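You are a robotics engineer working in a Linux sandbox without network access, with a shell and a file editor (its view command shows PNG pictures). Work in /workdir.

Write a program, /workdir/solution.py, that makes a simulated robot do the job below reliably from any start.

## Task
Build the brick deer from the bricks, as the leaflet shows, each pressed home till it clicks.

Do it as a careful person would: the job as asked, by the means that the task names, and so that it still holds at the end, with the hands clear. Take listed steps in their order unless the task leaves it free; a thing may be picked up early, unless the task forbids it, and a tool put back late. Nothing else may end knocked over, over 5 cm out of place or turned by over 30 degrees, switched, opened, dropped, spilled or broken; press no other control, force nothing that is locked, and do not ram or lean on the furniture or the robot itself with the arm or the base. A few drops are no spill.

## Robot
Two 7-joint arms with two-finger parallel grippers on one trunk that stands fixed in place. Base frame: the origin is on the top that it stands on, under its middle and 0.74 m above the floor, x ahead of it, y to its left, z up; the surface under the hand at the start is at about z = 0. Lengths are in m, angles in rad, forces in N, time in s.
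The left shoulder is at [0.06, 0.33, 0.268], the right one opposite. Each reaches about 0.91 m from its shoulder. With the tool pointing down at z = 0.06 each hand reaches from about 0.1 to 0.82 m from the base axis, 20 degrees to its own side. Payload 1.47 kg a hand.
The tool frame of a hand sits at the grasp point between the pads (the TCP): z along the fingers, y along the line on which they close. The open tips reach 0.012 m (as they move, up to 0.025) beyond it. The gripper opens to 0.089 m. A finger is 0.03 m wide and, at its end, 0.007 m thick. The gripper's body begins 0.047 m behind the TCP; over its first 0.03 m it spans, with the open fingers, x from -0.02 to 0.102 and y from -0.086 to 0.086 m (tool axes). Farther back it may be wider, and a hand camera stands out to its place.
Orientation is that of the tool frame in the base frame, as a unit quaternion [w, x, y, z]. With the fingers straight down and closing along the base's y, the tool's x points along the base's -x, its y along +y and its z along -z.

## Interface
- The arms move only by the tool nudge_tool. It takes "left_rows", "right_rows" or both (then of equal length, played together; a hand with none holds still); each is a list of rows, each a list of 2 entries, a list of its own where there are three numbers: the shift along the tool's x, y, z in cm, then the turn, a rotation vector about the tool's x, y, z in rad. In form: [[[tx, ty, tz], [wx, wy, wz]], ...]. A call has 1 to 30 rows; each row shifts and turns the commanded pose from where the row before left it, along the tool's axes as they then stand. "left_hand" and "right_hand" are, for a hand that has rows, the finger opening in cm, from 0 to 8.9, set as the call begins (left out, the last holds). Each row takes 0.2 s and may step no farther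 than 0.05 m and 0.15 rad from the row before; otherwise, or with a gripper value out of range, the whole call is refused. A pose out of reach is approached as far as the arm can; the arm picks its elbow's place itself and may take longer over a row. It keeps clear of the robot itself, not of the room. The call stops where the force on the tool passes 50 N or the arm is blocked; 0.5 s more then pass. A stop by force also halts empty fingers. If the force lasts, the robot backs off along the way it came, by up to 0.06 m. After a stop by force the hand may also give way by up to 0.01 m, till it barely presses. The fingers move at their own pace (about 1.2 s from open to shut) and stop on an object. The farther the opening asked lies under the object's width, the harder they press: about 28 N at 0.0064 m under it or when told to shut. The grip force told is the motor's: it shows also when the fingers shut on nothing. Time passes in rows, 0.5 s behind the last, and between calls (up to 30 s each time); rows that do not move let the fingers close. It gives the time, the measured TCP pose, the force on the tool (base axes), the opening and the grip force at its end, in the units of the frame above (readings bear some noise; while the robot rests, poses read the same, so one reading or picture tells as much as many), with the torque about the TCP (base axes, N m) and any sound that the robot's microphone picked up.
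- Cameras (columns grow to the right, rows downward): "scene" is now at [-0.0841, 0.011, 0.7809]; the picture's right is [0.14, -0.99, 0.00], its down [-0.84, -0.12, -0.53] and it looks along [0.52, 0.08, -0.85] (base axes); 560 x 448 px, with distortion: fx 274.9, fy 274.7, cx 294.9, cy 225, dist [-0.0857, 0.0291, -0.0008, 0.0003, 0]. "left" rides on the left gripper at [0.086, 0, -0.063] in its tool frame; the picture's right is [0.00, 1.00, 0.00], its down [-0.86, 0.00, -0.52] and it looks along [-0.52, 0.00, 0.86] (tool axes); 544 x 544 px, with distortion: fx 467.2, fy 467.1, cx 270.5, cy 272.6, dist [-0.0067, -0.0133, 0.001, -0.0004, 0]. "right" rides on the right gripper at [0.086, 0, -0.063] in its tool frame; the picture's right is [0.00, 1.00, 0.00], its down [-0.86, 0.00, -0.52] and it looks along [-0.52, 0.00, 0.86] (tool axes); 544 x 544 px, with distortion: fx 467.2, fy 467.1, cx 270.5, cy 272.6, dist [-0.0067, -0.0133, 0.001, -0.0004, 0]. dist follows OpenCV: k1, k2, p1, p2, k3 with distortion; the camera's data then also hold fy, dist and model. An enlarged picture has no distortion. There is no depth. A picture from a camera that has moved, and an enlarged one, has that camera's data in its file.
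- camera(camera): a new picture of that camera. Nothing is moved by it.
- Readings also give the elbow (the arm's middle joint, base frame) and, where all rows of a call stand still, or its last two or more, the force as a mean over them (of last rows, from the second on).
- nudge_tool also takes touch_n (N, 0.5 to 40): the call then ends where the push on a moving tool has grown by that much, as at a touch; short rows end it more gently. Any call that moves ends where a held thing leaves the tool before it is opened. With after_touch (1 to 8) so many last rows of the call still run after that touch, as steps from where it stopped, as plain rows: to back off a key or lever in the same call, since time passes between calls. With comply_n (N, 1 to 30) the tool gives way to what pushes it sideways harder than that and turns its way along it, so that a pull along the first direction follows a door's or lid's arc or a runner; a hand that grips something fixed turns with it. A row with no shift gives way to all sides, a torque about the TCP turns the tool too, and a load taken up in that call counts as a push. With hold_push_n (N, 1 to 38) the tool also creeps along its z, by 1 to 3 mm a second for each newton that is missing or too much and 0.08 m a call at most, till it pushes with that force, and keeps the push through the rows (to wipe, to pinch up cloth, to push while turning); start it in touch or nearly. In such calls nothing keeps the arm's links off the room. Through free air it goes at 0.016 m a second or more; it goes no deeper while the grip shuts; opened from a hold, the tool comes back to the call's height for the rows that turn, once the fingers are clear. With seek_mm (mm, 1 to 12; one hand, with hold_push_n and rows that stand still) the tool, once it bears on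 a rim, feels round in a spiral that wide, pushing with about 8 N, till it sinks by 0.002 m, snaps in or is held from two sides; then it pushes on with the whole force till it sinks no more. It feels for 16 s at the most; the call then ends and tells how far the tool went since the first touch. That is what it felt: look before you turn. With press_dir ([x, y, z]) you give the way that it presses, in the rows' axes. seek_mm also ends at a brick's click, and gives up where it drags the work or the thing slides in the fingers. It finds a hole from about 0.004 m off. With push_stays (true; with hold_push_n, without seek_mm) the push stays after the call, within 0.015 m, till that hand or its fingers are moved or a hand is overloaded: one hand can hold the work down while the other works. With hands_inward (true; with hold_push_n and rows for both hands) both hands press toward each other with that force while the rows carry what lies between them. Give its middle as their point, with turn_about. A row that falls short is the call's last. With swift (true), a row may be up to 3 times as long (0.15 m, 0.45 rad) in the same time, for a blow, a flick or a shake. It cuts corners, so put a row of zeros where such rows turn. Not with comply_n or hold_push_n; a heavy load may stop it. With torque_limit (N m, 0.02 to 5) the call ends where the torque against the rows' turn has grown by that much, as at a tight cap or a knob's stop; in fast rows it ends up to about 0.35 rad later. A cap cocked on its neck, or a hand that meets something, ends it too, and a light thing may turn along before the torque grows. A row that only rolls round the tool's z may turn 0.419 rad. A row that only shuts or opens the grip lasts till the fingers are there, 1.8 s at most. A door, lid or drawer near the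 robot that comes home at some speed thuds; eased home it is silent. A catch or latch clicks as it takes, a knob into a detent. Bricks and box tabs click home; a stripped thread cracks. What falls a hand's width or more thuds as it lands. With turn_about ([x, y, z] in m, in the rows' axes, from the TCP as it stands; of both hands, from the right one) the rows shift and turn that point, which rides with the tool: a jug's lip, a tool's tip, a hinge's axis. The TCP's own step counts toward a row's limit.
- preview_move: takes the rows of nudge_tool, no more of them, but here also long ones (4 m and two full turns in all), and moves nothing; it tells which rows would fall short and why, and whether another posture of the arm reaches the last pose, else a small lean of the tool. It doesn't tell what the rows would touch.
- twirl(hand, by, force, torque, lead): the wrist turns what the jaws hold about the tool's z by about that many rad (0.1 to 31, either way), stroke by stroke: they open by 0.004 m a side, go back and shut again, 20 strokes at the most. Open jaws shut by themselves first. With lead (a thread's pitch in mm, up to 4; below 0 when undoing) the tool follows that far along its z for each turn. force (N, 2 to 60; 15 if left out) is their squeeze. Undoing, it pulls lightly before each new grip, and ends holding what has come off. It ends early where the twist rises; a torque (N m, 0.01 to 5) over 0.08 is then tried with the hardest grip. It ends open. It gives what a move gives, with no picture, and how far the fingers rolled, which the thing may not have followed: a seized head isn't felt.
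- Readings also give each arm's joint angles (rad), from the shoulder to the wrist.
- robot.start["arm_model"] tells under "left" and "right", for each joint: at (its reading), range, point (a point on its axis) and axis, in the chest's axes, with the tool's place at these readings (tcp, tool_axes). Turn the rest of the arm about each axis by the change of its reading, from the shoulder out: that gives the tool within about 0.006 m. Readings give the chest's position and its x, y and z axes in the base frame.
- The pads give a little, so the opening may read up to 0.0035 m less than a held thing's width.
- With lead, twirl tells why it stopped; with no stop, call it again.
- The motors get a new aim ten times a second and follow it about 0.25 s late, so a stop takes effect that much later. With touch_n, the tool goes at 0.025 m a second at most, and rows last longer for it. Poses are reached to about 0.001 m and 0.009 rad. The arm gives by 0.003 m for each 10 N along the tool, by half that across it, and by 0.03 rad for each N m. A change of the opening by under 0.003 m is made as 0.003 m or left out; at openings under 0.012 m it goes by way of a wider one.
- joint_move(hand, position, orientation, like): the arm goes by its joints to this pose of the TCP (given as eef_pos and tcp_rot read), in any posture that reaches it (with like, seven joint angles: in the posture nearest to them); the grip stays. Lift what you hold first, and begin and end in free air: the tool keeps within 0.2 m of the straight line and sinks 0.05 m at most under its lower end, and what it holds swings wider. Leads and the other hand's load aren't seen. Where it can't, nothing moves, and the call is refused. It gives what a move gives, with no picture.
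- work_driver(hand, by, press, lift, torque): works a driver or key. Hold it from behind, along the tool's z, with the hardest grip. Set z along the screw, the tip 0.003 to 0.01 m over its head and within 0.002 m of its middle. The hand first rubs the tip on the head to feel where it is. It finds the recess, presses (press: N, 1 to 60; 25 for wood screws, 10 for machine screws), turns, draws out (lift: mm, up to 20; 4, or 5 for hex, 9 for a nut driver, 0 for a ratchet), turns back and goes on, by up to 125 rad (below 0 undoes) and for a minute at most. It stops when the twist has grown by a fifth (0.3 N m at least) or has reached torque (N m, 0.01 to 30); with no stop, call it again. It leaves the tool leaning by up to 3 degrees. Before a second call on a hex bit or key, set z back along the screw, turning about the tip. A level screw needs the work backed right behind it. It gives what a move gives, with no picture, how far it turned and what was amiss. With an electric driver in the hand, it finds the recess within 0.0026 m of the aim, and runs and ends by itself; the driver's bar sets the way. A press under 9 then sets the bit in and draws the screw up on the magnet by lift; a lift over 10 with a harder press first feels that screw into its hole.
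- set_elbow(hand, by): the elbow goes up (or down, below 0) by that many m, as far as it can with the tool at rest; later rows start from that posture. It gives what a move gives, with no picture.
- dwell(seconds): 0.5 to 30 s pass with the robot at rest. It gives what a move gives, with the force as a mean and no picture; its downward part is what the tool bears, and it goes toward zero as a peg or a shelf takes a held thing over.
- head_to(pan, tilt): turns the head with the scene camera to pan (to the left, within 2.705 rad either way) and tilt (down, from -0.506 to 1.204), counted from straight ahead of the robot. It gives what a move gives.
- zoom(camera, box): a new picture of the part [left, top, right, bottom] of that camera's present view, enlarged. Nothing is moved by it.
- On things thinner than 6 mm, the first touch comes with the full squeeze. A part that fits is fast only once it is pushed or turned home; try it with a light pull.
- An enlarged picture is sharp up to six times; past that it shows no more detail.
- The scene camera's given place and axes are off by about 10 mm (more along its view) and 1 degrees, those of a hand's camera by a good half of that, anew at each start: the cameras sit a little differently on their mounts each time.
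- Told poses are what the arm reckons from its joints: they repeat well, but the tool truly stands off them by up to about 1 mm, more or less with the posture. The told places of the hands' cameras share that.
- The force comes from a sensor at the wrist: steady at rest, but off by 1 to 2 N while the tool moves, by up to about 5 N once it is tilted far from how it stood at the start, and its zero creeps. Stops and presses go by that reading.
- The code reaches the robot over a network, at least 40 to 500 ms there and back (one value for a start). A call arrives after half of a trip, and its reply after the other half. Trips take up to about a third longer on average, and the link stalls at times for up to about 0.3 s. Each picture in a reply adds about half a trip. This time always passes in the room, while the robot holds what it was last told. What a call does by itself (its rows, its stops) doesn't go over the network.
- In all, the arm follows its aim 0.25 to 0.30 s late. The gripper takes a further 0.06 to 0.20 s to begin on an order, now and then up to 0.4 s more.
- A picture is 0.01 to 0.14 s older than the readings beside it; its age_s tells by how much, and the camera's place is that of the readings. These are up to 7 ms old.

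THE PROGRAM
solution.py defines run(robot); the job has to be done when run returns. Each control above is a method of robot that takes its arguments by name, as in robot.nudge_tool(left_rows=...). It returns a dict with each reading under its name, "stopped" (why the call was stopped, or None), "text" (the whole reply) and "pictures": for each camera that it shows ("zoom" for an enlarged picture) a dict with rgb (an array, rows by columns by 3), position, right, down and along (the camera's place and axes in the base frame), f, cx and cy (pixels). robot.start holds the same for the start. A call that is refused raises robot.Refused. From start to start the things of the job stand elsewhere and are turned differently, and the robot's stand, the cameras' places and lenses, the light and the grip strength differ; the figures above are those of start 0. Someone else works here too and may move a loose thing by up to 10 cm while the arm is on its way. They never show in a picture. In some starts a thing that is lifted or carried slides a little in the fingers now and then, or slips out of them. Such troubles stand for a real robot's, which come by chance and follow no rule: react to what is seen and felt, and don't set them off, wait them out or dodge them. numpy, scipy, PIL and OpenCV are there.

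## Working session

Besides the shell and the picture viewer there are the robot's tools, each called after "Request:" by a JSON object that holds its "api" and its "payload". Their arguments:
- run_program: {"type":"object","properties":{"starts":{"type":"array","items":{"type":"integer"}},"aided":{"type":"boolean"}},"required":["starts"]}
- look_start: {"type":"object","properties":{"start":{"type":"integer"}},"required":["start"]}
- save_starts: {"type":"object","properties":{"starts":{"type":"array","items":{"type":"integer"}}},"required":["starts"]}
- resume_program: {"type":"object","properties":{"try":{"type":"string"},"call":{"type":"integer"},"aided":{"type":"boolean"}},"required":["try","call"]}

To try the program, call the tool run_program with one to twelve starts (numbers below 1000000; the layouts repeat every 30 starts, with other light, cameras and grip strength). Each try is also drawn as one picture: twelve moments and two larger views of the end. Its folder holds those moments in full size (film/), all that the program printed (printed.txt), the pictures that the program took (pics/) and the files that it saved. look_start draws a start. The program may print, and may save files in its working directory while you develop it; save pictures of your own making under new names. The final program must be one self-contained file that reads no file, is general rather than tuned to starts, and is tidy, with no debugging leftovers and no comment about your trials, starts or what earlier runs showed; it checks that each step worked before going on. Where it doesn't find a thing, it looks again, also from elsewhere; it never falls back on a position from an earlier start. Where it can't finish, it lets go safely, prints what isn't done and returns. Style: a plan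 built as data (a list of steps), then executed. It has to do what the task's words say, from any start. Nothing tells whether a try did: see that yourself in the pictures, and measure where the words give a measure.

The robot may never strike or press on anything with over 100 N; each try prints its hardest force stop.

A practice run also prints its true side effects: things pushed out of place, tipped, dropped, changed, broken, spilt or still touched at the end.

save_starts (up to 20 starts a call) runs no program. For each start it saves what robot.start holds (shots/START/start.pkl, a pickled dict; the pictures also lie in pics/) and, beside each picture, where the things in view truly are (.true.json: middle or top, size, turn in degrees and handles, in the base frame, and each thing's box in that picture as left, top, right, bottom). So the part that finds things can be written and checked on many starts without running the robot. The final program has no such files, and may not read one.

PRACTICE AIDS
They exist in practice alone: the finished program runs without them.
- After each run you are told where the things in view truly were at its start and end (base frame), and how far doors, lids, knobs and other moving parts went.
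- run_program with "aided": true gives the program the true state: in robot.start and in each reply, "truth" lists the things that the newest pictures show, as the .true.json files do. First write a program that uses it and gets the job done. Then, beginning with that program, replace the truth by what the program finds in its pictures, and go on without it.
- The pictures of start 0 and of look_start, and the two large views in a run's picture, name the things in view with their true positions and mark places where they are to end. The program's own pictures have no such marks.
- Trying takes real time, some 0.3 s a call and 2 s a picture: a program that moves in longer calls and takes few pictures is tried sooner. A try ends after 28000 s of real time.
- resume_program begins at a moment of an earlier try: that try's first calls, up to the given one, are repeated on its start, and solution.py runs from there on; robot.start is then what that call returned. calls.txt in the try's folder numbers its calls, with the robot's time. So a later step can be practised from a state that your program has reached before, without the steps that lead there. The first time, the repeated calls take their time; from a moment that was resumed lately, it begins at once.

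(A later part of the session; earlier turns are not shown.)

```bash
cd /workdir; cat src/10_base.py src/15_plan.py src/20_solids.py
```

```text
"""Builds the brick deer of the leaflet on its base plate."""

import itertools
import re
from collections import Counter, namedtuple

import cv2
import numpy as np
from scipy.ndimage import binary_fill_holes
from scipy.optimize import least_squares
from scipy.sparse.csgraph import dijkstra
from scipy.spatial.transform import Rotation

PITCH = 0.016
BRICK = 0.0192
PLATE = 0.0064
STUD_HEIGHT = 0.00415
STUD_RADIUS = 0.0046
BORE_RADIUS = 0.00292
PLAY = 0.00025
SLOPE_LIP = 0.004
WALL = 0.003
TUBE_RADII, PIN_RADII = (0.0048, 0.0065), (0.0033,)
BASE_TOP = PLATE + STUD_HEIGHT

CHANCE = np.random.default_rng(0)


# ---------------------------------------------------------------- poses

def pose(position=(0, 0, 0), turn=(0, 0, 0)):
    """A 4x4 pose from a position and a rotation vector."""
    result = np.eye(4)
    result[:3, :3] = cv2.Rodrigues(np.array(turn, float))[0]
    result[:3, 3] = position
    return result


def flat(x, y, yaw, z=0.0):
    return pose((x, y, z), (0, 0, yaw))


def inverse(frame):
    result = np.eye(4)
    result[:3, :3] = frame[:3, :3].T
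    result[:3, 3] = -frame[:3, :3].T @ frame[:3, 3]
    return result


def apply(frame, points):
    return np.asarray(points) @ frame[:3, :3].T + frame[:3, 3]


def turn_of(frame):
    return Rotation.from_matrix(frame[..., :3, :3]).as_rotvec()


def yaw_of(frame):
    return np.arctan2(frame[1, 0], frame[0, 0])


def levelled(frame):
    return flat(frame[0, 3], frame[1, 3], yaw_of(frame))


def raised(frame, height):
    return pose((0, 0, height)) @ frame


def gap(first, second):
    """Distance and angle between two poses."""
    step = inverse(first) @ second
    return np.linalg.norm(step[:3, 3]), np.linalg.norm(turn_of(step))


def unit(vectors):
    return vectors / np.maximum(np.linalg.norm(vectors, axis=-1, keepdims=True), 1e-12)


def nearest(frames, frame):
    """The one of these poses that is turned least against a given one."""
    return max(frames, key=lambda other: (other[:3, :3] * frame[:3, :3]).sum())
# ---------------------------------------------------------------- the plan

# The leaflet's steps: the brick, its middle on the base plate (in studs; x runs from the tail to the head),
# the height of its underside (in plates), whether it lies crosswise, and how many studs it is pressed onto.
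Step = namedtuple("Step", "name kind x y level crosswise studs")
PLAN = [
    Step("hind hoof", "black 2x2", -2, 0, 1, False, 4),
    Step("front hoof", "black 2x2", 2, 0, 1, False, 4),
    Step("hind leg", "brown 2x2", -2, 0, 4, False, 4),
    Step("front leg", "brown 2x2", 2, 0, 4, False, 4),
    Step("body", "brown 2x6", 0, 0, 7, False, 8),
    Step("tail", "white slope", -2, 0, 10, False, 4),
    Step("chest", "white 2x2", 2, 0, 10, False, 4),
    Step("neck", "brown 2x2", 2, 0, 13, False, 4),
    Step("head", "brown 2x3", 2.5, 0, 16, False, 4),
    Step("brow", "brown 2x4 plate", 2, 0, 19, True, 4),
    Step("right antler's stem", "beige 1x2", 2, -1.5, 20, False, 2),
    Step("left antler's stem", "beige 1x2", 2, 1.5, 20, False, 2),
    Step("right antler's top", "beige 1x4 plate", 2, -1.5, 23, False, 2),
    Step("left antler's top", "beige 1x4 plate", 2, 1.5, 23, False, 2),
]

# If a joint was heard to come apart, the finished deer is pressed once more from the top: the step whose brick
# is pressed, the spot (as above), the force, and the fingers' opening (one finger on each antler).
Firming = namedtuple("Firming", "step x y level force opening")
FIRMINGS = [
    Firming(PLAN[5], -2.5, 0, 13, 20, 0.0),
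    Firming(PLAN[13], 2, 0, 24, 25, 0.041),
]


def seat_of(step):
    """Where a step's brick belongs, in the base plate's frame."""
    return flat(step.x * PITCH, step.y * PITCH, step.crosswise * np.pi / 2, step.level * PLATE)
# ---------------------------------------------------------------- solids

OUTER, STUD_RIM, INNER = range(3)


def circle(steps):
    angles = (np.arange(steps) + 0.5) * 2 * np.pi / steps
    return np.c_[np.cos(angles), np.sin(angles), 0 * angles]


class Solid:
    """A convex (x, z) profile drawn out along y, and points along its edges; with studs, it is a hollow brick."""

    def __init__(self, profile, width, studs=(), spacing=0.002):
        profile = np.array(profile, float)
        count = len(profile)
        self.corners = np.array([(x, side * width / 2, z) for side in (-1, 1) for x, z in profile])
        self.studs = np.array(studs, float).reshape(-1, 3)
        sides = unit(np.roll(profile, -1, 0) - profile)
        self.normals = np.array([(dz, 0, -dx) for dx, dz in sides] + [(0, 1, 0), (0, -1, 0)], float)
        self.offsets = (self.corners @ self.normals.T).max(0)
        self.low, self.high = self.corners.min(0), self.corners.max(0)
        self.size = self.high - self.low
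        pairs = [(i, i + count) for i in range(count)]
        pairs += [(i + k, (i + 1) % count + k) for i in range(count) for k in (0, count)]
        lines = list(self.corners[np.array(pairs)])
        tops = self.studs + (0, 0, STUD_HEIGHT)
        circles = [(top, radius) for radius in (STUD_RADIUS, BORE_RADIUS) for top in tops]
        if len(self.studs):
            rim = (self.high - WALL) * [(1, 1, 0), (-1, 1, 0), (-1, -1, 0), (1, -1, 0)]
            lines += zip(rim, np.roll(rim, 1, 0))
            tubes = [(x, 0, 0) for x in np.arange(self.low[0] - PLAY + PITCH, self.high[0], PITCH)]
            circles += itertools.product(tubes, TUBE_RADII if width > PITCH else PIN_RADII)
        points, tangents = [], []
        for a, b in lines:
            steps = max(int(np.linalg.norm(b - a) / spacing), 2)
            points.append(a + np.outer((np.arange(steps) + 0.5) / steps, b - a))
            tangents.append(np.tile(unit(b - a), (steps, 1)))
        for centre, radius in circles:
            ring = circle(max(int(6 * radius / spacing), 6))
            points.append(centre + radius * ring)
            tangents.append(np.cross((0, 0, 1), ring))
        self.points, self.tangents = np.vstack(points), np.vstack(tangents)
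        ranks = np.full(len(points), INNER)
        ranks[:len(pairs)], ranks[len(lines):len(lines) + len(tops)] = OUTER, STUD_RIM
        self.ranks = np.repeat(ranks, list(map(len, points)))
        self.hull = np.vstack([self.corners] + [top + STUD_RADIUS * circle(12) for top in tops])
        self.middle = (self.hull.min(0) + self.hull.max(0)) / 2

    def hides(self, eye, points):
        """Which of the points are hidden from the eye (all in the solid's own frame)."""
        rays = eye - points
        rays = unit(rays)
        reach = np.linalg.norm(eye - points, axis=1)
        room = self.offsets - 0.00005 - points @ self.normals.T
        rate = rays @ self.normals.T
        cut = room / np.where(np.abs(rate) < 1e-9, 1e-9, rate)
        enter = np.where(rate <= -1e-9, cut, 0).max(1)
        leave = np.minimum(np.where(rate > -1e-9, cut, np.inf).min(1), reach)
        hidden = leave > np.maximum(enter, 0)
        if len(self.studs):
            rise = np.where(np.abs(rays[:, 2]) < 1e-6, 1e-6, rays[:, 2])
            ends = (self.high[2] + np.array([[0], [STUD_HEIGHT - 0.0002]]) - points[:, 2]) / rise
            first, last = np.maximum(ends.min(0), 0), ends.max(0)
            test = np.flatnonzero(~hidden & (last > 0))
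            apart = self.studs[None, :, :2] - points[test, None, :2]
            way = rays[test, None, :2]
            closest = (apart * way).sum(2) / np.maximum((way * way).sum(2), 1e-9)
            closest = np.clip(closest, first[test, None], last[test, None])
            hidden[test] = (np.linalg.norm(apart - closest[..., None] * way, axis=2) < STUD_RADIUS + 0.0003).any(1)
        return hidden


def block(length, width, height, studs=(), spacing=0.002):
    half = length / 2
    return Solid([(-half, 0), (half, 0), (half, height), (-half, height)], width, studs, spacing)


def studded(columns, rows, height, spacing=0.002):
    studs = [((i - (columns - 1) / 2) * PITCH, (j - (rows - 1) / 2) * PITCH, height)
             for i in range(columns) for j in range(rows)]
    return block(columns * PITCH - 2 * PLAY, rows * PITCH - 2 * PLAY, height, studs, spacing)


def sloped():
    half = PITCH - PLAY
    profile = [(-half, 0), (half, 0), (half, SLOPE_LIP), (0, BRICK), (-half, BRICK)]
    return Solid(profile, 2 * half, [(-PITCH / 2, side * PITCH / 2, BRICK) for side in (-1, 1)])


Body = namedtuple("Body", "solid pose")

# A face is named by the direction, in the brick's frame, that points down when the brick lies on it.
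BOTTOM, TOP, FRONT, BACK, LEFT, RIGHT = (0, 0, -1), (0, 0, 1), (1, 0, 0), (-1, 0, 0), (0, 1, 0), (0, -1, 0)
RAMP, STUD_RIMS = (0.711, 0, 0.703), (0, 0.797, 0.605)

# halfway: the faces from which one turn of the hand sets it upright; rests: other faces that it can land on.
Kind = namedtuple("Kind", "solid colour symmetry halfway rests")
AROUND = (FRONT, BACK, LEFT, RIGHT)

BASE = studded(10, 6, PLATE, 0.003)
TWO_BY_TWO = studded(2, 2, BRICK)
KINDS = {
    "black 2x2": Kind(TWO_BY_TWO, "black", 4, AROUND, (TOP,)),
    "brown 2x2": Kind(TWO_BY_TWO, "brown", 4, AROUND, (TOP,)),
    "white 2x2": Kind(TWO_BY_TWO, "white", 4, AROUND, (TOP,)),
    "white slope": Kind(sloped(), "white", 1, (BACK,), (TOP, LEFT, RIGHT, RAMP)),
    "brown 2x3": Kind(studded(3, 2, BRICK), "brown", 2, AROUND, (TOP,)),
    "brown 2x6": Kind(studded(6, 2, BRICK), "brown", 2, (FRONT, BACK), (TOP, LEFT)),
    "brown 2x4 plate": Kind(studded(4, 2, PLATE), "brown", 2, (LEFT, RIGHT), (TOP,)),
    "beige 1x2": Kind(studded(2, 1, BRICK), "beige", 2, AROUND, (TOP,)),
    "beige 1x4 plate": Kind(studded(4, 1, PLATE), "beige", 2, (LEFT, RIGHT), (TOP, STUD_RIMS)),
}


def alike(kind, frame):
    """The poses in which a brick looks the same as in this one."""
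    count = KINDS[kind].symmetry
    return [frame @ flat(0, 0, 2 * np.pi * i / count) for i in range(count)]


def grounded(solid, frame, floor=0.0):
    return raised(frame, floor - apply(frame, solid.hull)[:, 2].min())


def tipped(solid, frame, turn):
    """The pose after a turn, given in the base's axes, about the solid's middle."""
    middle = apply(frame, solid.middle)
    return pose(middle, turn) @ pose(-middle) @ frame


def resting(solid, frame, face):
    """The pose after tipping over onto a face by the shortest way."""
    down = frame[:3, :3] @ unit(np.array(face, float))
    axis = np.cross(down, BOTTOM) + 1e-9 * frame[:3, 0]
    return grounded(solid, tipped(solid, frame, unit(axis) * np.arccos(np.clip(-down[2], -1, 1))))


def finger_reach(opening):
    """How far the fingertips stand beyond the TCP; they swing on 55 mm links."""
    return np.sqrt(0.055 ** 2 - (opening / 2 - 0.009) ** 2) - 0.03


PAD = block(0.031, 0.008, 0.07, spacing=0.05)
RIB = block(0.02, 0.015, 0.06, spacing=0.05)
KNUCKLE = block(0.03, 0.05, 0.05, spacing=0.05)


def fingers(tool, opening):
    """The fingers as bodies, for what they hide from a camera."""
    bodies = []
    for side in (-1, 1):
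        for solid, behind in ((PAD, 0.0), (RIB, 0.009), (KNUCKLE, 0.036)):
            place = (0, side * (opening + solid.size[1]) / 2, finger_reach(opening) - behind - solid.size[2])
            bodies.append(Body(solid, tool @ pose(place)))
    return bodies


def moved(frame, bodies):
    return [Body(body.solid, frame @ body.pose) for body in bodies]


def hidden_by(bodies, eye, points):
    hidden = np.zeros(len(points), bool)
    for body in bodies:
        back = inverse(body.pose)
        rest = np.flatnonzero(~hidden)
        hidden[rest] = body.solid.hides(apply(back, eye), apply(back, points[rest]))
    return hidden
```

```bash
cd /workdir; cat src/30_vision.py src/55_bricks.py src/60_table.py
```

```text
# ---------------------------------------------------------------- pictures and edge fitting

def told_pose(picture):
    frame = np.eye(4)
    axes = np.c_[picture["right"], picture["down"], picture["along"]]
    frame[:3, :3] = Rotation.from_matrix(axes).as_matrix()
    frame[:3, 3] = picture["position"]
    return frame


class Camera:
    """A pinhole camera at a place."""

    def __init__(self, picture, frame):
        self.f = picture["f"]
        self.centre = np.array([picture["cx"], picture["cy"]])
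        self.shape = np.array(np.shape(picture["rgb"])[1::-1])
        self.pose = frame

    @property
    def eye(self):
        return self.pose[:3, 3]

    def project(self, points):
        local = (points - self.eye) @ self.pose[:3, :3]
        return self.centre + self.f * local[..., :2] / np.maximum(local[..., 2:], 1e-3)

    def rays(self, pixels):
        return (np.asarray(pixels, float) - self.centre) / self.f @ self.pose[:3, :2].T + self.pose[:3, 2]

    def ground(self, pixels, height=0.0):
        """Where the rays of these pixels meet a level plane."""
        rays = self.rays(pixels)
        return self.eye + rays * (height - self.eye[2]) / np.minimum(rays[..., 2:], -1e-3)

    def pixels(self, step=1):
        return np.dstack(np.meshgrid(*(np.arange((step - 1) / 2, size, step) for size in self.shape)))

    def shows(self, pixels, margin=3):
        return ((pixels >= margin) & (pixels <= self.shape - 1 - margin)).all(-1)

    def scale(self, point):
        """Pixels to the metre at this point."""
        return self.f / np.maximum((point - self.eye) @ self.pose[:3, 2], 0.02)

    def normals(self, points, tangents):
        along = unit(self.project(points + 1e-4 * tangents) - self.project(points))
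        return np.stack([-along[..., 1], along[..., 0]], -1)

    def meets(self, balls, rays):
        """Which of these rays run into any of the balls."""
        apart = balls[:, :3] - self.eye
        spare = (apart ** 2).sum(1) - balls[:, 3] ** 2
        return (unit(rays) @ apart[spare > 0].T > np.sqrt(spare[spare > 0])).any(-1)

    def mask(self, bodies=(), balls=None):
        """The pixels that show any of these bodies or balls."""
        mask = np.zeros(self.shape[::-1], np.uint8)
        if balls is not None:
            coarse = self.meets(balls, self.rays(self.pixels(4))).astype(np.uint8)
            mask = cv2.resize(coarse, mask.shape[::-1], interpolation=cv2.INTER_NEAREST)
        for body in bodies:
            points = apply(body.pose, np.vstack([body.solid.hull, body.solid.points]))
            points = points[(points - self.eye) @ self.pose[:3, 2] > 0.015]
            if len(points) > 2:
                cv2.fillConvexPoly(mask, cv2.convexHull(np.round(self.project(points)).astype(np.int32)), 1)
        return mask > 0


class View(Camera):
    """A picture without distortion, with its camera and its edge strengths."""

    def __init__(self, picture, correction=np.eye(4), tint=1.0):
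        self.told = told_pose(picture)
        super().__init__(picture, self.told @ correction)
        self.rgb = np.asarray(picture["rgb"])
        if picture.get("dist") is not None:
            lens = np.array([[self.f, 0, picture["cx"]], [0, picture["fy"], picture["cy"]], [0, 0, 1]])
            ideal = np.array([[self.f, 0, picture["cx"]], [0, self.f, picture["cy"]], [0, 0, 1]])
            maps = cv2.initUndistortRectifyMap(lens, np.array(picture["dist"], float), None, ideal,
                                               self.rgb.shape[1::-1], cv2.CV_32FC1)
            self.rgb = cv2.remap(self.rgb, *maps, cv2.INTER_CUBIC, borderMode=cv2.BORDER_REPLICATE)
        self.smooth = cv2.GaussianBlur(np.float32(self.rgb / tint), (0, 0), 0.8)
        across = cv2.Scharr(self.smooth, -1, 1, 0, scale=1 / 32)
        down = cv2.Scharr(self.smooth, -1, 0, 1, scale=1 / 32)
        self.tensor = np.dstack([(across * across).sum(2), (across * down).sum(2), (down * down).sum(2)])
        self.slope = np.sqrt(self.tensor[..., 0] + self.tensor[..., 2])
        self.noise = max(float(np.percentile(self.slope, 35)), 0.4)
        self.blocked = np.zeros(self.slope.shape, bool)

    def clear(self, pixels, margin=3):
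        """Which of these pixels are in the picture and not blocked."""
        columns, rows = np.moveaxis(np.clip(np.round(pixels), 0, self.shape - 1).astype(int), -1, 0)
        return self.shows(pixels, margin) & ~self.blocked[rows, columns]

    def greenness(self):
        red, green, blue = np.moveaxis(self.smooth, -1, 0)
        return (green - np.maximum(red, blue)) / (green + 15)

    def edge_strength(self, pixels, normals):
        """Strength of an edge across these normals, in units of the picture's grain."""
        xx, xy, yy = np.moveaxis(sample(self.tensor, pixels), -1, 0)
        across = xx * normals[..., 0] ** 2 + 2 * xy * normals[..., 0] * normals[..., 1] + yy * normals[..., 1] ** 2
        return np.sqrt(np.maximum(across - 2 * (xx + yy - across), 0)) / self.noise


def sample(image, pixels):
    listed = pixels.reshape(-1, 2).astype(np.float32)
    padded = np.zeros((len(listed) // 1024 + 1, 1024, 2), np.float32)
    padded.reshape(-1, 2)[:len(listed)] = listed
    values = cv2.remap(image, padded, None, cv2.INTER_LINEAR)
    return values.reshape(-1, *image.shape[2:])[:len(listed)].reshape(pixels.shape[:-1] + image.shape[2:])


def grown(mask, margin):
    size = 2 * int(round(margin)) + 1
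    return cv2.dilate(mask.astype(np.uint8), cv2.getStructuringElement(cv2.MORPH_ELLIPSE, (size, size))) > 0


def blobs(mask, least):
    """The pixel lists of a mask's connected parts, largest first."""
    count, labels, facts, _ = cv2.connectedComponentsWithStats(mask.astype(np.uint8))
    order = [i for i in np.argsort(-facts[:, cv2.CC_STAT_AREA]) if i and facts[i, cv2.CC_STAT_AREA] >= least]
    return [np.argwhere(labels == i)[:, ::-1] for i in order]


NEAR_EDGE = 0.0012
Outline = namedtuple("Outline", "points tangents owner ranks")
Matches = namedtuple("Matches", "points normals targets weights")
Fit = namedtuple("Fit", "pose support outline agrees")


def outline(view, model, frame, covers=()):
    """The model's edge points that the view shows, in the model's frame."""
    points = np.vstack([apply(body.pose, body.solid.points) for body in model])
    tangents = np.vstack([body.solid.tangents @ body.pose[:3, :3].T for body in model])
    owner = np.concatenate([np.full(len(body.solid.points), i) for i, body in enumerate(model)])
    ranks = np.concatenate([body.solid.ranks for body in model])
    placed = apply(frame, points)
    rays = unit(placed - view.eye) @ frame[:3, :3]
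    end_on = np.abs((rays * tangents).sum(1)) > 0.97
    tops = np.array([body.pose[:3, 2] for body in model])[owner]
    end_on |= (ranks == INNER) & (np.abs((rays * tops).sum(1)) < 0.25)
    keep = np.flatnonzero(view.clear(view.project(placed), 4) & ~end_on)
    keep = keep[~hidden_by(moved(frame, model) + list(covers), view.eye, placed[keep])]
    return Outline(points[keep], tangents[keep], owner[keep], ranks[keep])


def match_edges(view, lines, frame, reach):
    """For each outline point, the likeliest edge within reach pixels along its normal."""
    placed = apply(frame, lines.points)
    pixels = view.project(placed)
    normals = view.normals(placed, lines.tangents @ frame[:3, :3].T)
    steps = np.arange(-np.ceil(reach) - 1, np.ceil(reach) + 2)
    tangents = normals[:, None, ::-1] * (1, -1)
    probes = pixels[:, None] + steps[:, None] * normals[:, None]
    strength = sum(view.edge_strength(probes + side * tangents, normals[:, None]) for side in (-1.5, 0, 1.5)) / 3
    inner = strength[:, 1:-1]
    peak = (inner >= strength[:, :-2]) & (inner > strength[:, 2:]) & (inner > 1.5)
    clarity = inner ** 2 / (inner ** 2 + 12)
    best = (peak * clarity * inner ** 0.25 * np.exp(-(steps[1:-1] / reach) ** 2)).argmax(1)
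    rows = np.arange(len(best))
    before, here, after = (strength[rows, best + k] for k in range(3))
    shift = steps[best + 1] + 0.5 * (before - after) / np.minimum(before - 2 * here + after, -1e-6) * peak[rows, best]
    return Matches(lines.points, normals, (normals * pixels).sum(1) + shift, peak[rows, best] * clarity[rows, best])


def misses(view, matches, frame):
    return (view.project(apply(frame, matches.points)) * matches.normals).sum(1) - matches.targets


def best_shift(view, lines, frame, reach, step):
    """The pose, shifted by up to reach along its x and y, in which an outline lies best on the edges."""
    count = int(reach / step) + 1
    shifts = np.array(list(itertools.product(*[np.linspace(-reach, reach, 2 * count + 1)] * 2, [0])))
    some = slice(None, None, len(lines.points) // 400 + 1)
    placed = apply(frame, lines.points[some])
    normals = view.normals(placed, lines.tangents[some] @ frame[:3, :3].T)
    strength = view.edge_strength(view.project(placed + (shifts @ frame[:3, :3].T)[:, None]), normals) ** 2
    weights = np.where(lines.ranks[some] == OUTER, 2.0, 1.0)
    return frame @ pose(shifts[(strength / (strength + 20) @ weights).argmax()])


def fit(view, model, guess, freedom, reach, covers=()):
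    """Moves a model onto the picture's edges.

    freedom: how far (m, rad) it is expected to be from the guess along and about its own axes;
    reach: how far (m) from their places its edges are first looked for.
    """
    stiffness = np.diag(np.maximum(freedom, 1e-7) ** -2.0)
    scale = view.scale(apply(guess, apply(model[-1].pose, model[-1].solid.middle)))
    finest = max(2.0, 0.0004 * scale)
    if reach > NEAR_EDGE:
        lines = outline(view, model, guess, covers)
        guess = best_shift(view, lines, guess, reach, max(2 / scale, reach / 16)) if len(lines.points) else guess
    frame, change = guess, np.zeros(6)
    widths = np.geomspace(max(min(reach, NEAR_EDGE) * scale, finest), finest, 5)
    for stage, width in enumerate(widths):
        if stage % 2 == 0:
            lines = outline(view, model, frame, covers)
            if len(lines.points) < 12:
                return Fit(guess, 0.0, lines, np.zeros(len(lines.points)))
        matches = match_edges(view, lines, frame, width)
        for tolerance in (1.2 * width, 0.9 * width, 0.7 * width):
            error = misses(view, matches, frame)
            nudged = [misses(view, matches, frame @ pose(step[:3], step[3:])) for step in 1e-5 * np.eye(6)]
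            slopes = (np.transpose(nudged) - error[:, None]) / 1e-5
            weights = matches.weights * np.maximum(1 - (error / tolerance) ** 2, 0) ** 2 / width ** 2
            change -= np.linalg.solve(slopes.T @ (weights[:, None] * slopes) + stiffness,
                                      slopes.T @ (weights * error) + stiffness @ change)
            frame = guess @ pose(change[:3], change[3:])
    agrees = matches.weights * np.exp(-(misses(view, matches, frame) / (0.7 * finest)) ** 2)
    return Fit(frame, float(agrees.mean()), lines, agrees)
# ---------------------------------------------------------------- finding loose bricks

SHAPES = {kind.solid: kind.symmetry for kind in KINDS.values()}
KIND_NAMES = {(kind.solid, kind.colour): name for name, kind in KINDS.items()}
ON_TABLE = (0.004, 0.004, 0.0004, 0.002, 0.002, 0.12)
PROPPED = (0.004, 0.004, 0.0015, 0.08, 0.08, 0.12)


def lies_flat(frame):
    """Whether a brick in this pose is upright on the table."""
    return frame[2, 2] > 0.999 and abs(frame[2, 3]) < 0.003


def fit_lying(view, table, solid, frame, reach, covers):
    """Fits a brick that lies on any of its faces; at the base plate it may be tilted."""
    level = pose(apply(frame, solid.middle))
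    body = Body(solid, inverse(level) @ frame)
    propped = table.at_base(level[:3, 3]) and not lies_flat(frame)
    found = fit(view, [body], level, PROPPED if propped else ON_TABLE, reach, covers)
    return found._replace(pose=found.pose @ body.pose)


def main_directions(view, pixels):
    """The likeliest directions on the table, up to a quarter turn, of the edges at these pixels."""
    xx, xy, yy = view.tensor[pixels[:, 1], pixels[:, 0]].T
    angle = np.arctan2(2 * xy, xx - yy) / 2
    along = view.ground(pixels + np.c_[-np.sin(angle), np.cos(angle)], 0.015) - view.ground(pixels, 0.015)
    yaws = np.arctan2(along[:, 1], along[:, 0])
    weights = np.minimum(np.sqrt(xx + yy), 12 * view.noise) ** 2
    trials = np.radians(np.arange(90))
    votes = np.exp(6 * (np.cos(4 * (yaws - trials[:, None])) - 1)) @ weights
    peaks = np.flatnonzero((votes >= np.roll(votes, 1)) & (votes > np.roll(votes, -1)) & (votes > 0.55 * votes.max()))
    return trials[peaks[np.argsort(-votes[peaks])][:2]]


def slide_into(view, solid, frame, blob):
    """Slides a solid's outline about inside a blob's bounds: the best merit and the pose that has it."""
    scale = view.scale(frame[:3, 3])
    corners = view.project(apply(frame, solid.hull))
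    low = blob.min(0) - corners.min(0) - 0.005 * scale
    high = blob.max(0) - corners.max(0) + 0.005 * scale
    if (high < low).any():
        return -np.inf, frame
    step = max(1.5, 0.0012 * scale)
    shifts = np.dstack(np.meshgrid(*map(np.arange, low, high + step, (step, step)))).reshape(-1, 2)
    lines = outline(view, [Body(solid, np.eye(4))], frame)
    placed = apply(frame, lines.points[::2])
    normals = view.normals(placed, lines.tangents[::2] @ frame[:3, :3].T)
    strength = view.edge_strength(view.project(placed) + shifts[:, None], normals) ** 2
    merits = (strength / (strength + 20) - 0.25).sum(1)
    middle = apply(frame, solid.middle)
    return merits.max(), pose(view.ground(view.project(middle) + shifts[merits.argmax()], middle[2]) - middle) @ frame


def merit(found):
    return (found.agrees - 0.3).sum()


def colour_name(colours):
    red, green, blue = colours.T
    if np.mean((red - green) / (red + green + 0.1) - (green - blue) / (green + blue + 0.1)) < -0.042:
        return "beige"
    if np.percentile(red + green + blue, 15) > 3 * 0.62:
        return "white"
    return "brown" if np.percentile((red - blue) / (red + blue + 0.1), 75) > 0.135 else "black"


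def colours_of(view, body, background):
    """The colours that a brick may have, judged against the table's; a fallen one may show shaded parts."""
    colours = view.smooth[~grown(~view.mask([body]), 1.5) & ~view.blocked] / background
    if len(colours) < 20:
        return []
    lit = colours[colours.sum(1) >= np.percentile(colours.sum(1), 65)]
    return [colour_name(colours)] if lies_flat(body.pose) else [colour_name(lit), colour_name(colours)]


def table_colour(view, inside, bare):
    """The colour of the bare table round about these pixels, or None."""
    scale = view.scale(view.ground(np.argwhere(inside).mean(0)[::-1]))
    distance = cv2.distanceTransform(np.uint8(~inside), cv2.DIST_L2, 3) / scale
    for reach in (0.014, 0.08):
        around = bare & (distance > 0.004) & (distance < reach)
        if around.sum() > 30:
            return np.median(view.smooth[around], axis=0) + 1
    return None


def explain(view, table, blob, background):
    """The kind of brick and the fit that explain most of a blob's edges, or None."""
    placings = table.placings(view.ground(blob.mean(0), 0.012), main_directions(view, blob))
    guesses = [(*slide_into(view, solid, frame, blob), solid) for solid, frame in placings]
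    guesses = sorted((guess for guess in guesses if guess[0] > 0), key=lambda guess: -guess[0])
    fits, wanted = [], 4 + len(guesses) // 8
    for value, frame, solid in guesses[:2 * wanted]:
        if len(fits) < wanted and value > 0.3 * guesses[0][0]:
            names = [KIND_NAMES.get((solid, colour)) for colour in colours_of(view, Body(solid, frame), background)]
            for name in [name for name in names if name in table.fallen or (name and lies_flat(frame))][:1]:
                fits.append((name, fit_lying(view, table, solid, frame, NEAR_EDGE, table.standing())))
    return max(fits, key=lambda pair: merit(pair[1]), default=None)


def sharp_edges(view):
    """The pixels on edges that are sharper than a shadow's."""
    ridges = cv2.morphologyEx(view.slope, cv2.MORPH_TOPHAT, cv2.getStructuringElement(cv2.MORPH_ELLIPSE, (7, 7)))
    return ridges > 2.5 * view.noise + 0.006 * view.smooth.mean(2)


def off_green(view, table):
    """The pixels where something that is not part of the work covers the base plate."""
    scale = view.scale(table.base[:3, 3])
    green = ~grown(~grown(view.greenness() > 0.07, 0.003 * scale), 0.003 * scale)
    covered = view.mask(table.standing()[:1]) & ~green & ~grown(view.mask(table.standing()[1:]), 0.003 * scale + 2)
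    return grown(~grown(~covered, 0.003 * scale), 0.003 * scale) & ~view.blocked


def find_bricks(view, table, bare, covering):
    """The loose bricks that the view shows wholly, as (kind, fit), and the blobs that are left unexplained.

    bare: the pixels that look onto the open table; covering: those where something lies on the base plate.
    """
    scale = view.scale(view.ground(view.centre))
    edges = bare & sharp_edges(view) | covering
    busy = binary_fill_holes(~grown(~grown(edges, 0.004 * scale), 0.004 * scale)) & (bare | grown(covering, 0.006 * scale))
    bare = bare & ~grown(busy, 0.004 * scale)
    least = (0.009 * scale) ** 2
    waiting, found, left = blobs(busy, least), [], []
    while waiting:
        blob = waiting.pop()
        whole = np.zeros_like(busy)
        whole[blob[:, 1], blob[:, 0]] = True
        background, best = table_colour(view, whole, bare), None
        if background is not None and np.ptp(view.ground(blob), axis=0).max() < 0.22:
            best = explain(view, table, blob, background)
        if best is None or best[1].support < 0.42:
            left.append(blob)
            continue
        body = Body(KINDS[best[0]].solid, best[1].pose)
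        halo = grown(view.mask([body]), 0.003 * view.scale(body.pose[:3, 3]) + 1)
        rest = blobs(whole & ~halo, least)
        cut = not view.clear(np.argwhere(grown(whole, 0.002 * scale))[:, ::-1]).all()
        if (cut and rest) or view.clear(np.argwhere(halo)[:, ::-1]).mean() < 0.98 or (whole & halo).sum() < 0.5 * halo.sum():
            left.append(blob)
        else:
            found.append(best)
            waiting += rest
    return found, left
# ---------------------------------------------------------------- what is known of the table

CELL = 0.02
TRAVEL_MARGIN = 0.025
CUP = block(0.08, 0.08, 0.1, spacing=0.05)
Loose = namedtuple("Loose", "kind pose distance")


def body_of(brick):
    return Body(KINDS[brick.kind].solid, brick.pose)


def middle_of(brick):
    return apply(brick.pose, KINDS[brick.kind].solid.middle)


class Table:
    """Where things are, and how much each cell of the table's top is worth a look."""

    def __init__(self, rig, leaflet, wall, cups):
        self.rig, self.leaflet, self.cups = rig, leaflet, cups
        beside = min(-apply(inverse(wall), arm.shoulder)[0] for arm in rig.arms)
        self.wall = wall @ pose((max(0.135 - beside, 0), 0, 0))
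        self.base = None
        rig.table = self  #dev
        self.built, self.loose, self.fallen = [], [], set()
        cells = apply(wall, list(itertools.product(np.arange(-0.81, 0, CELL), np.arange(-0.57, 0.58, CELL), [0])))
        reach = np.min([np.linalg.norm((cells - arm.shoulder)[:, :2], axis=1) for arm in rig.arms], axis=0)
        self.cells = cells[self.covers(cells) & (reach < 0.95) & (cells[:, 0] > -0.1)]
        self.interest = np.full(len(self.cells), 0.3)
        self.patience = np.ones(len(self.cells))

    def covers(self, points):
        """Which of these points lie on the part of the table where bricks can be."""
        local = apply(inverse(self.wall), points)
        return (local[..., 0] < -0.03) & (local[..., 0] > -0.82) & (np.abs(local[..., 1]) < 0.58)

    def near(self, point, radius):
        return np.linalg.norm(self.cells[:, :2] - point[:2], axis=1) < radius

    def at_base(self, point):
        """Whether a brick with its middle here may lie on the base plate or lean on it."""
        return (np.abs(apply(inverse(self.base), point)[:2]) < BASE.high[:2] + 0.035).all()

    def placings(self, point, yaws):
        """The solids and poses that a brick seen about here, with edges in these directions, may have."""
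        frames = [flat(point[0], point[1], yaw + quarter * np.pi / 2) for quarter in range(4) for yaw in yaws]
        result = [(solid, frame) for solid, symmetry in SHAPES.items() for frame in frames[:len(frames) // symmetry]]
        for name in filter(self.steps_for, sorted(self.fallen)):
            kind, lying = KINDS[name], []
            for face, frame in itertools.product((BOTTOM,) + kind.halfway + kind.rests, frames):
                rest = resting(kind.solid, frame, face)
                if all(gap(nearest(alike(name, rest), other), other)[1] > 0.01 for other in lying):
                    lying.append(rest)
            if self.at_base(point):
                local = apply(inverse(self.base), point)[:2]
                axis = np.argmax(np.abs(local) - BASE.high[:2])
                edge = np.cross((0, 0, 1), np.sign(local[axis]) * self.base[:3, axis])
                lying += [raised(rest, BASE_TOP) for rest in lying] + [
                    grounded(kind.solid, tipped(kind.solid, rest, tilt * edge)) for rest in lying for tilt in (0.2, 0.45)]
            result += [(kind.solid, rest) for rest in lying if not lies_flat(rest)]
        return result

    def work(self):
        """The base plate and what stands on it, in the plate's frame."""
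        return [Body(BASE, np.eye(4))] + self.built

    def standing(self):
        return [] if self.base is None else moved(self.base, self.work())

    def furniture(self):
        """The leaflet, the cups and the post, for what they hide from a camera."""
        return [Body(LEAFLET, self.leaflet), FOOT, BRACKET] + [Body(CUP, cup) for cup in self.cups]

    def links(self, arm, joints):
        """Balls that cover what a hand's camera can see of the robot, apart from its own fingers."""
        partner = self.rig.other(arm)
        return np.vstack([POLE, arm.cover(joints, 0.012)[:18], partner.cover(partner.joints, 0.012)])

    def steps_for(self, kind):
        """The steps that are still to be done with this kind of brick."""
        return [step for step in PLAN[len(self.built):] if step.kind == kind]

    def missing(self, steps):
        """The kinds of brick that these steps need more of than are known to lie about."""
        return Counter(step.kind for step in steps) - Counter(brick.kind for brick in self.loose)

    def forget(self, brick):
        self.loose = [known for known in self.loose if known is not brick]

    def space(self, arm, opening, held=None, margin=0.001, without=None, other=None):
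        """What an arm must keep clear of; the other arm is taken as parked unless its posture is given."""
        boxes = POST_BOXES + [Box(self.leaflet @ SHEET @ pose((0.06, 0, 0.1485)), (0.06, 0.21, 0.1485), 0.015),
                              Box(self.wall @ pose((0.5, 0, 0.5)), (0.5, 2, 1), 0.0)]
        boxes += [box_around(Body(CUP, cup), 0.02) for cup in self.cups]
        boxes += [box_around(body, margin) for body in self.standing()]
        if margin >= TRAVEL_MARGIN:
            boxes.append(Box(np.eye(4), (2, 2, 0.02), margin))
            boxes += [box_around(body_of(brick), 0.01) for brick in self.loose if middle_of(brick)[2] > 0.018]
        else:
            boxes += [box_around(body_of(brick), margin) for brick in self.loose if brick is not without]
        partner = self.rig.other(arm)
        cover = partner.cover(partner.parked() if other is None else other, 0.012)
        return Space(arm, boxes, np.vstack([POLE, cover]), opening, held)
```

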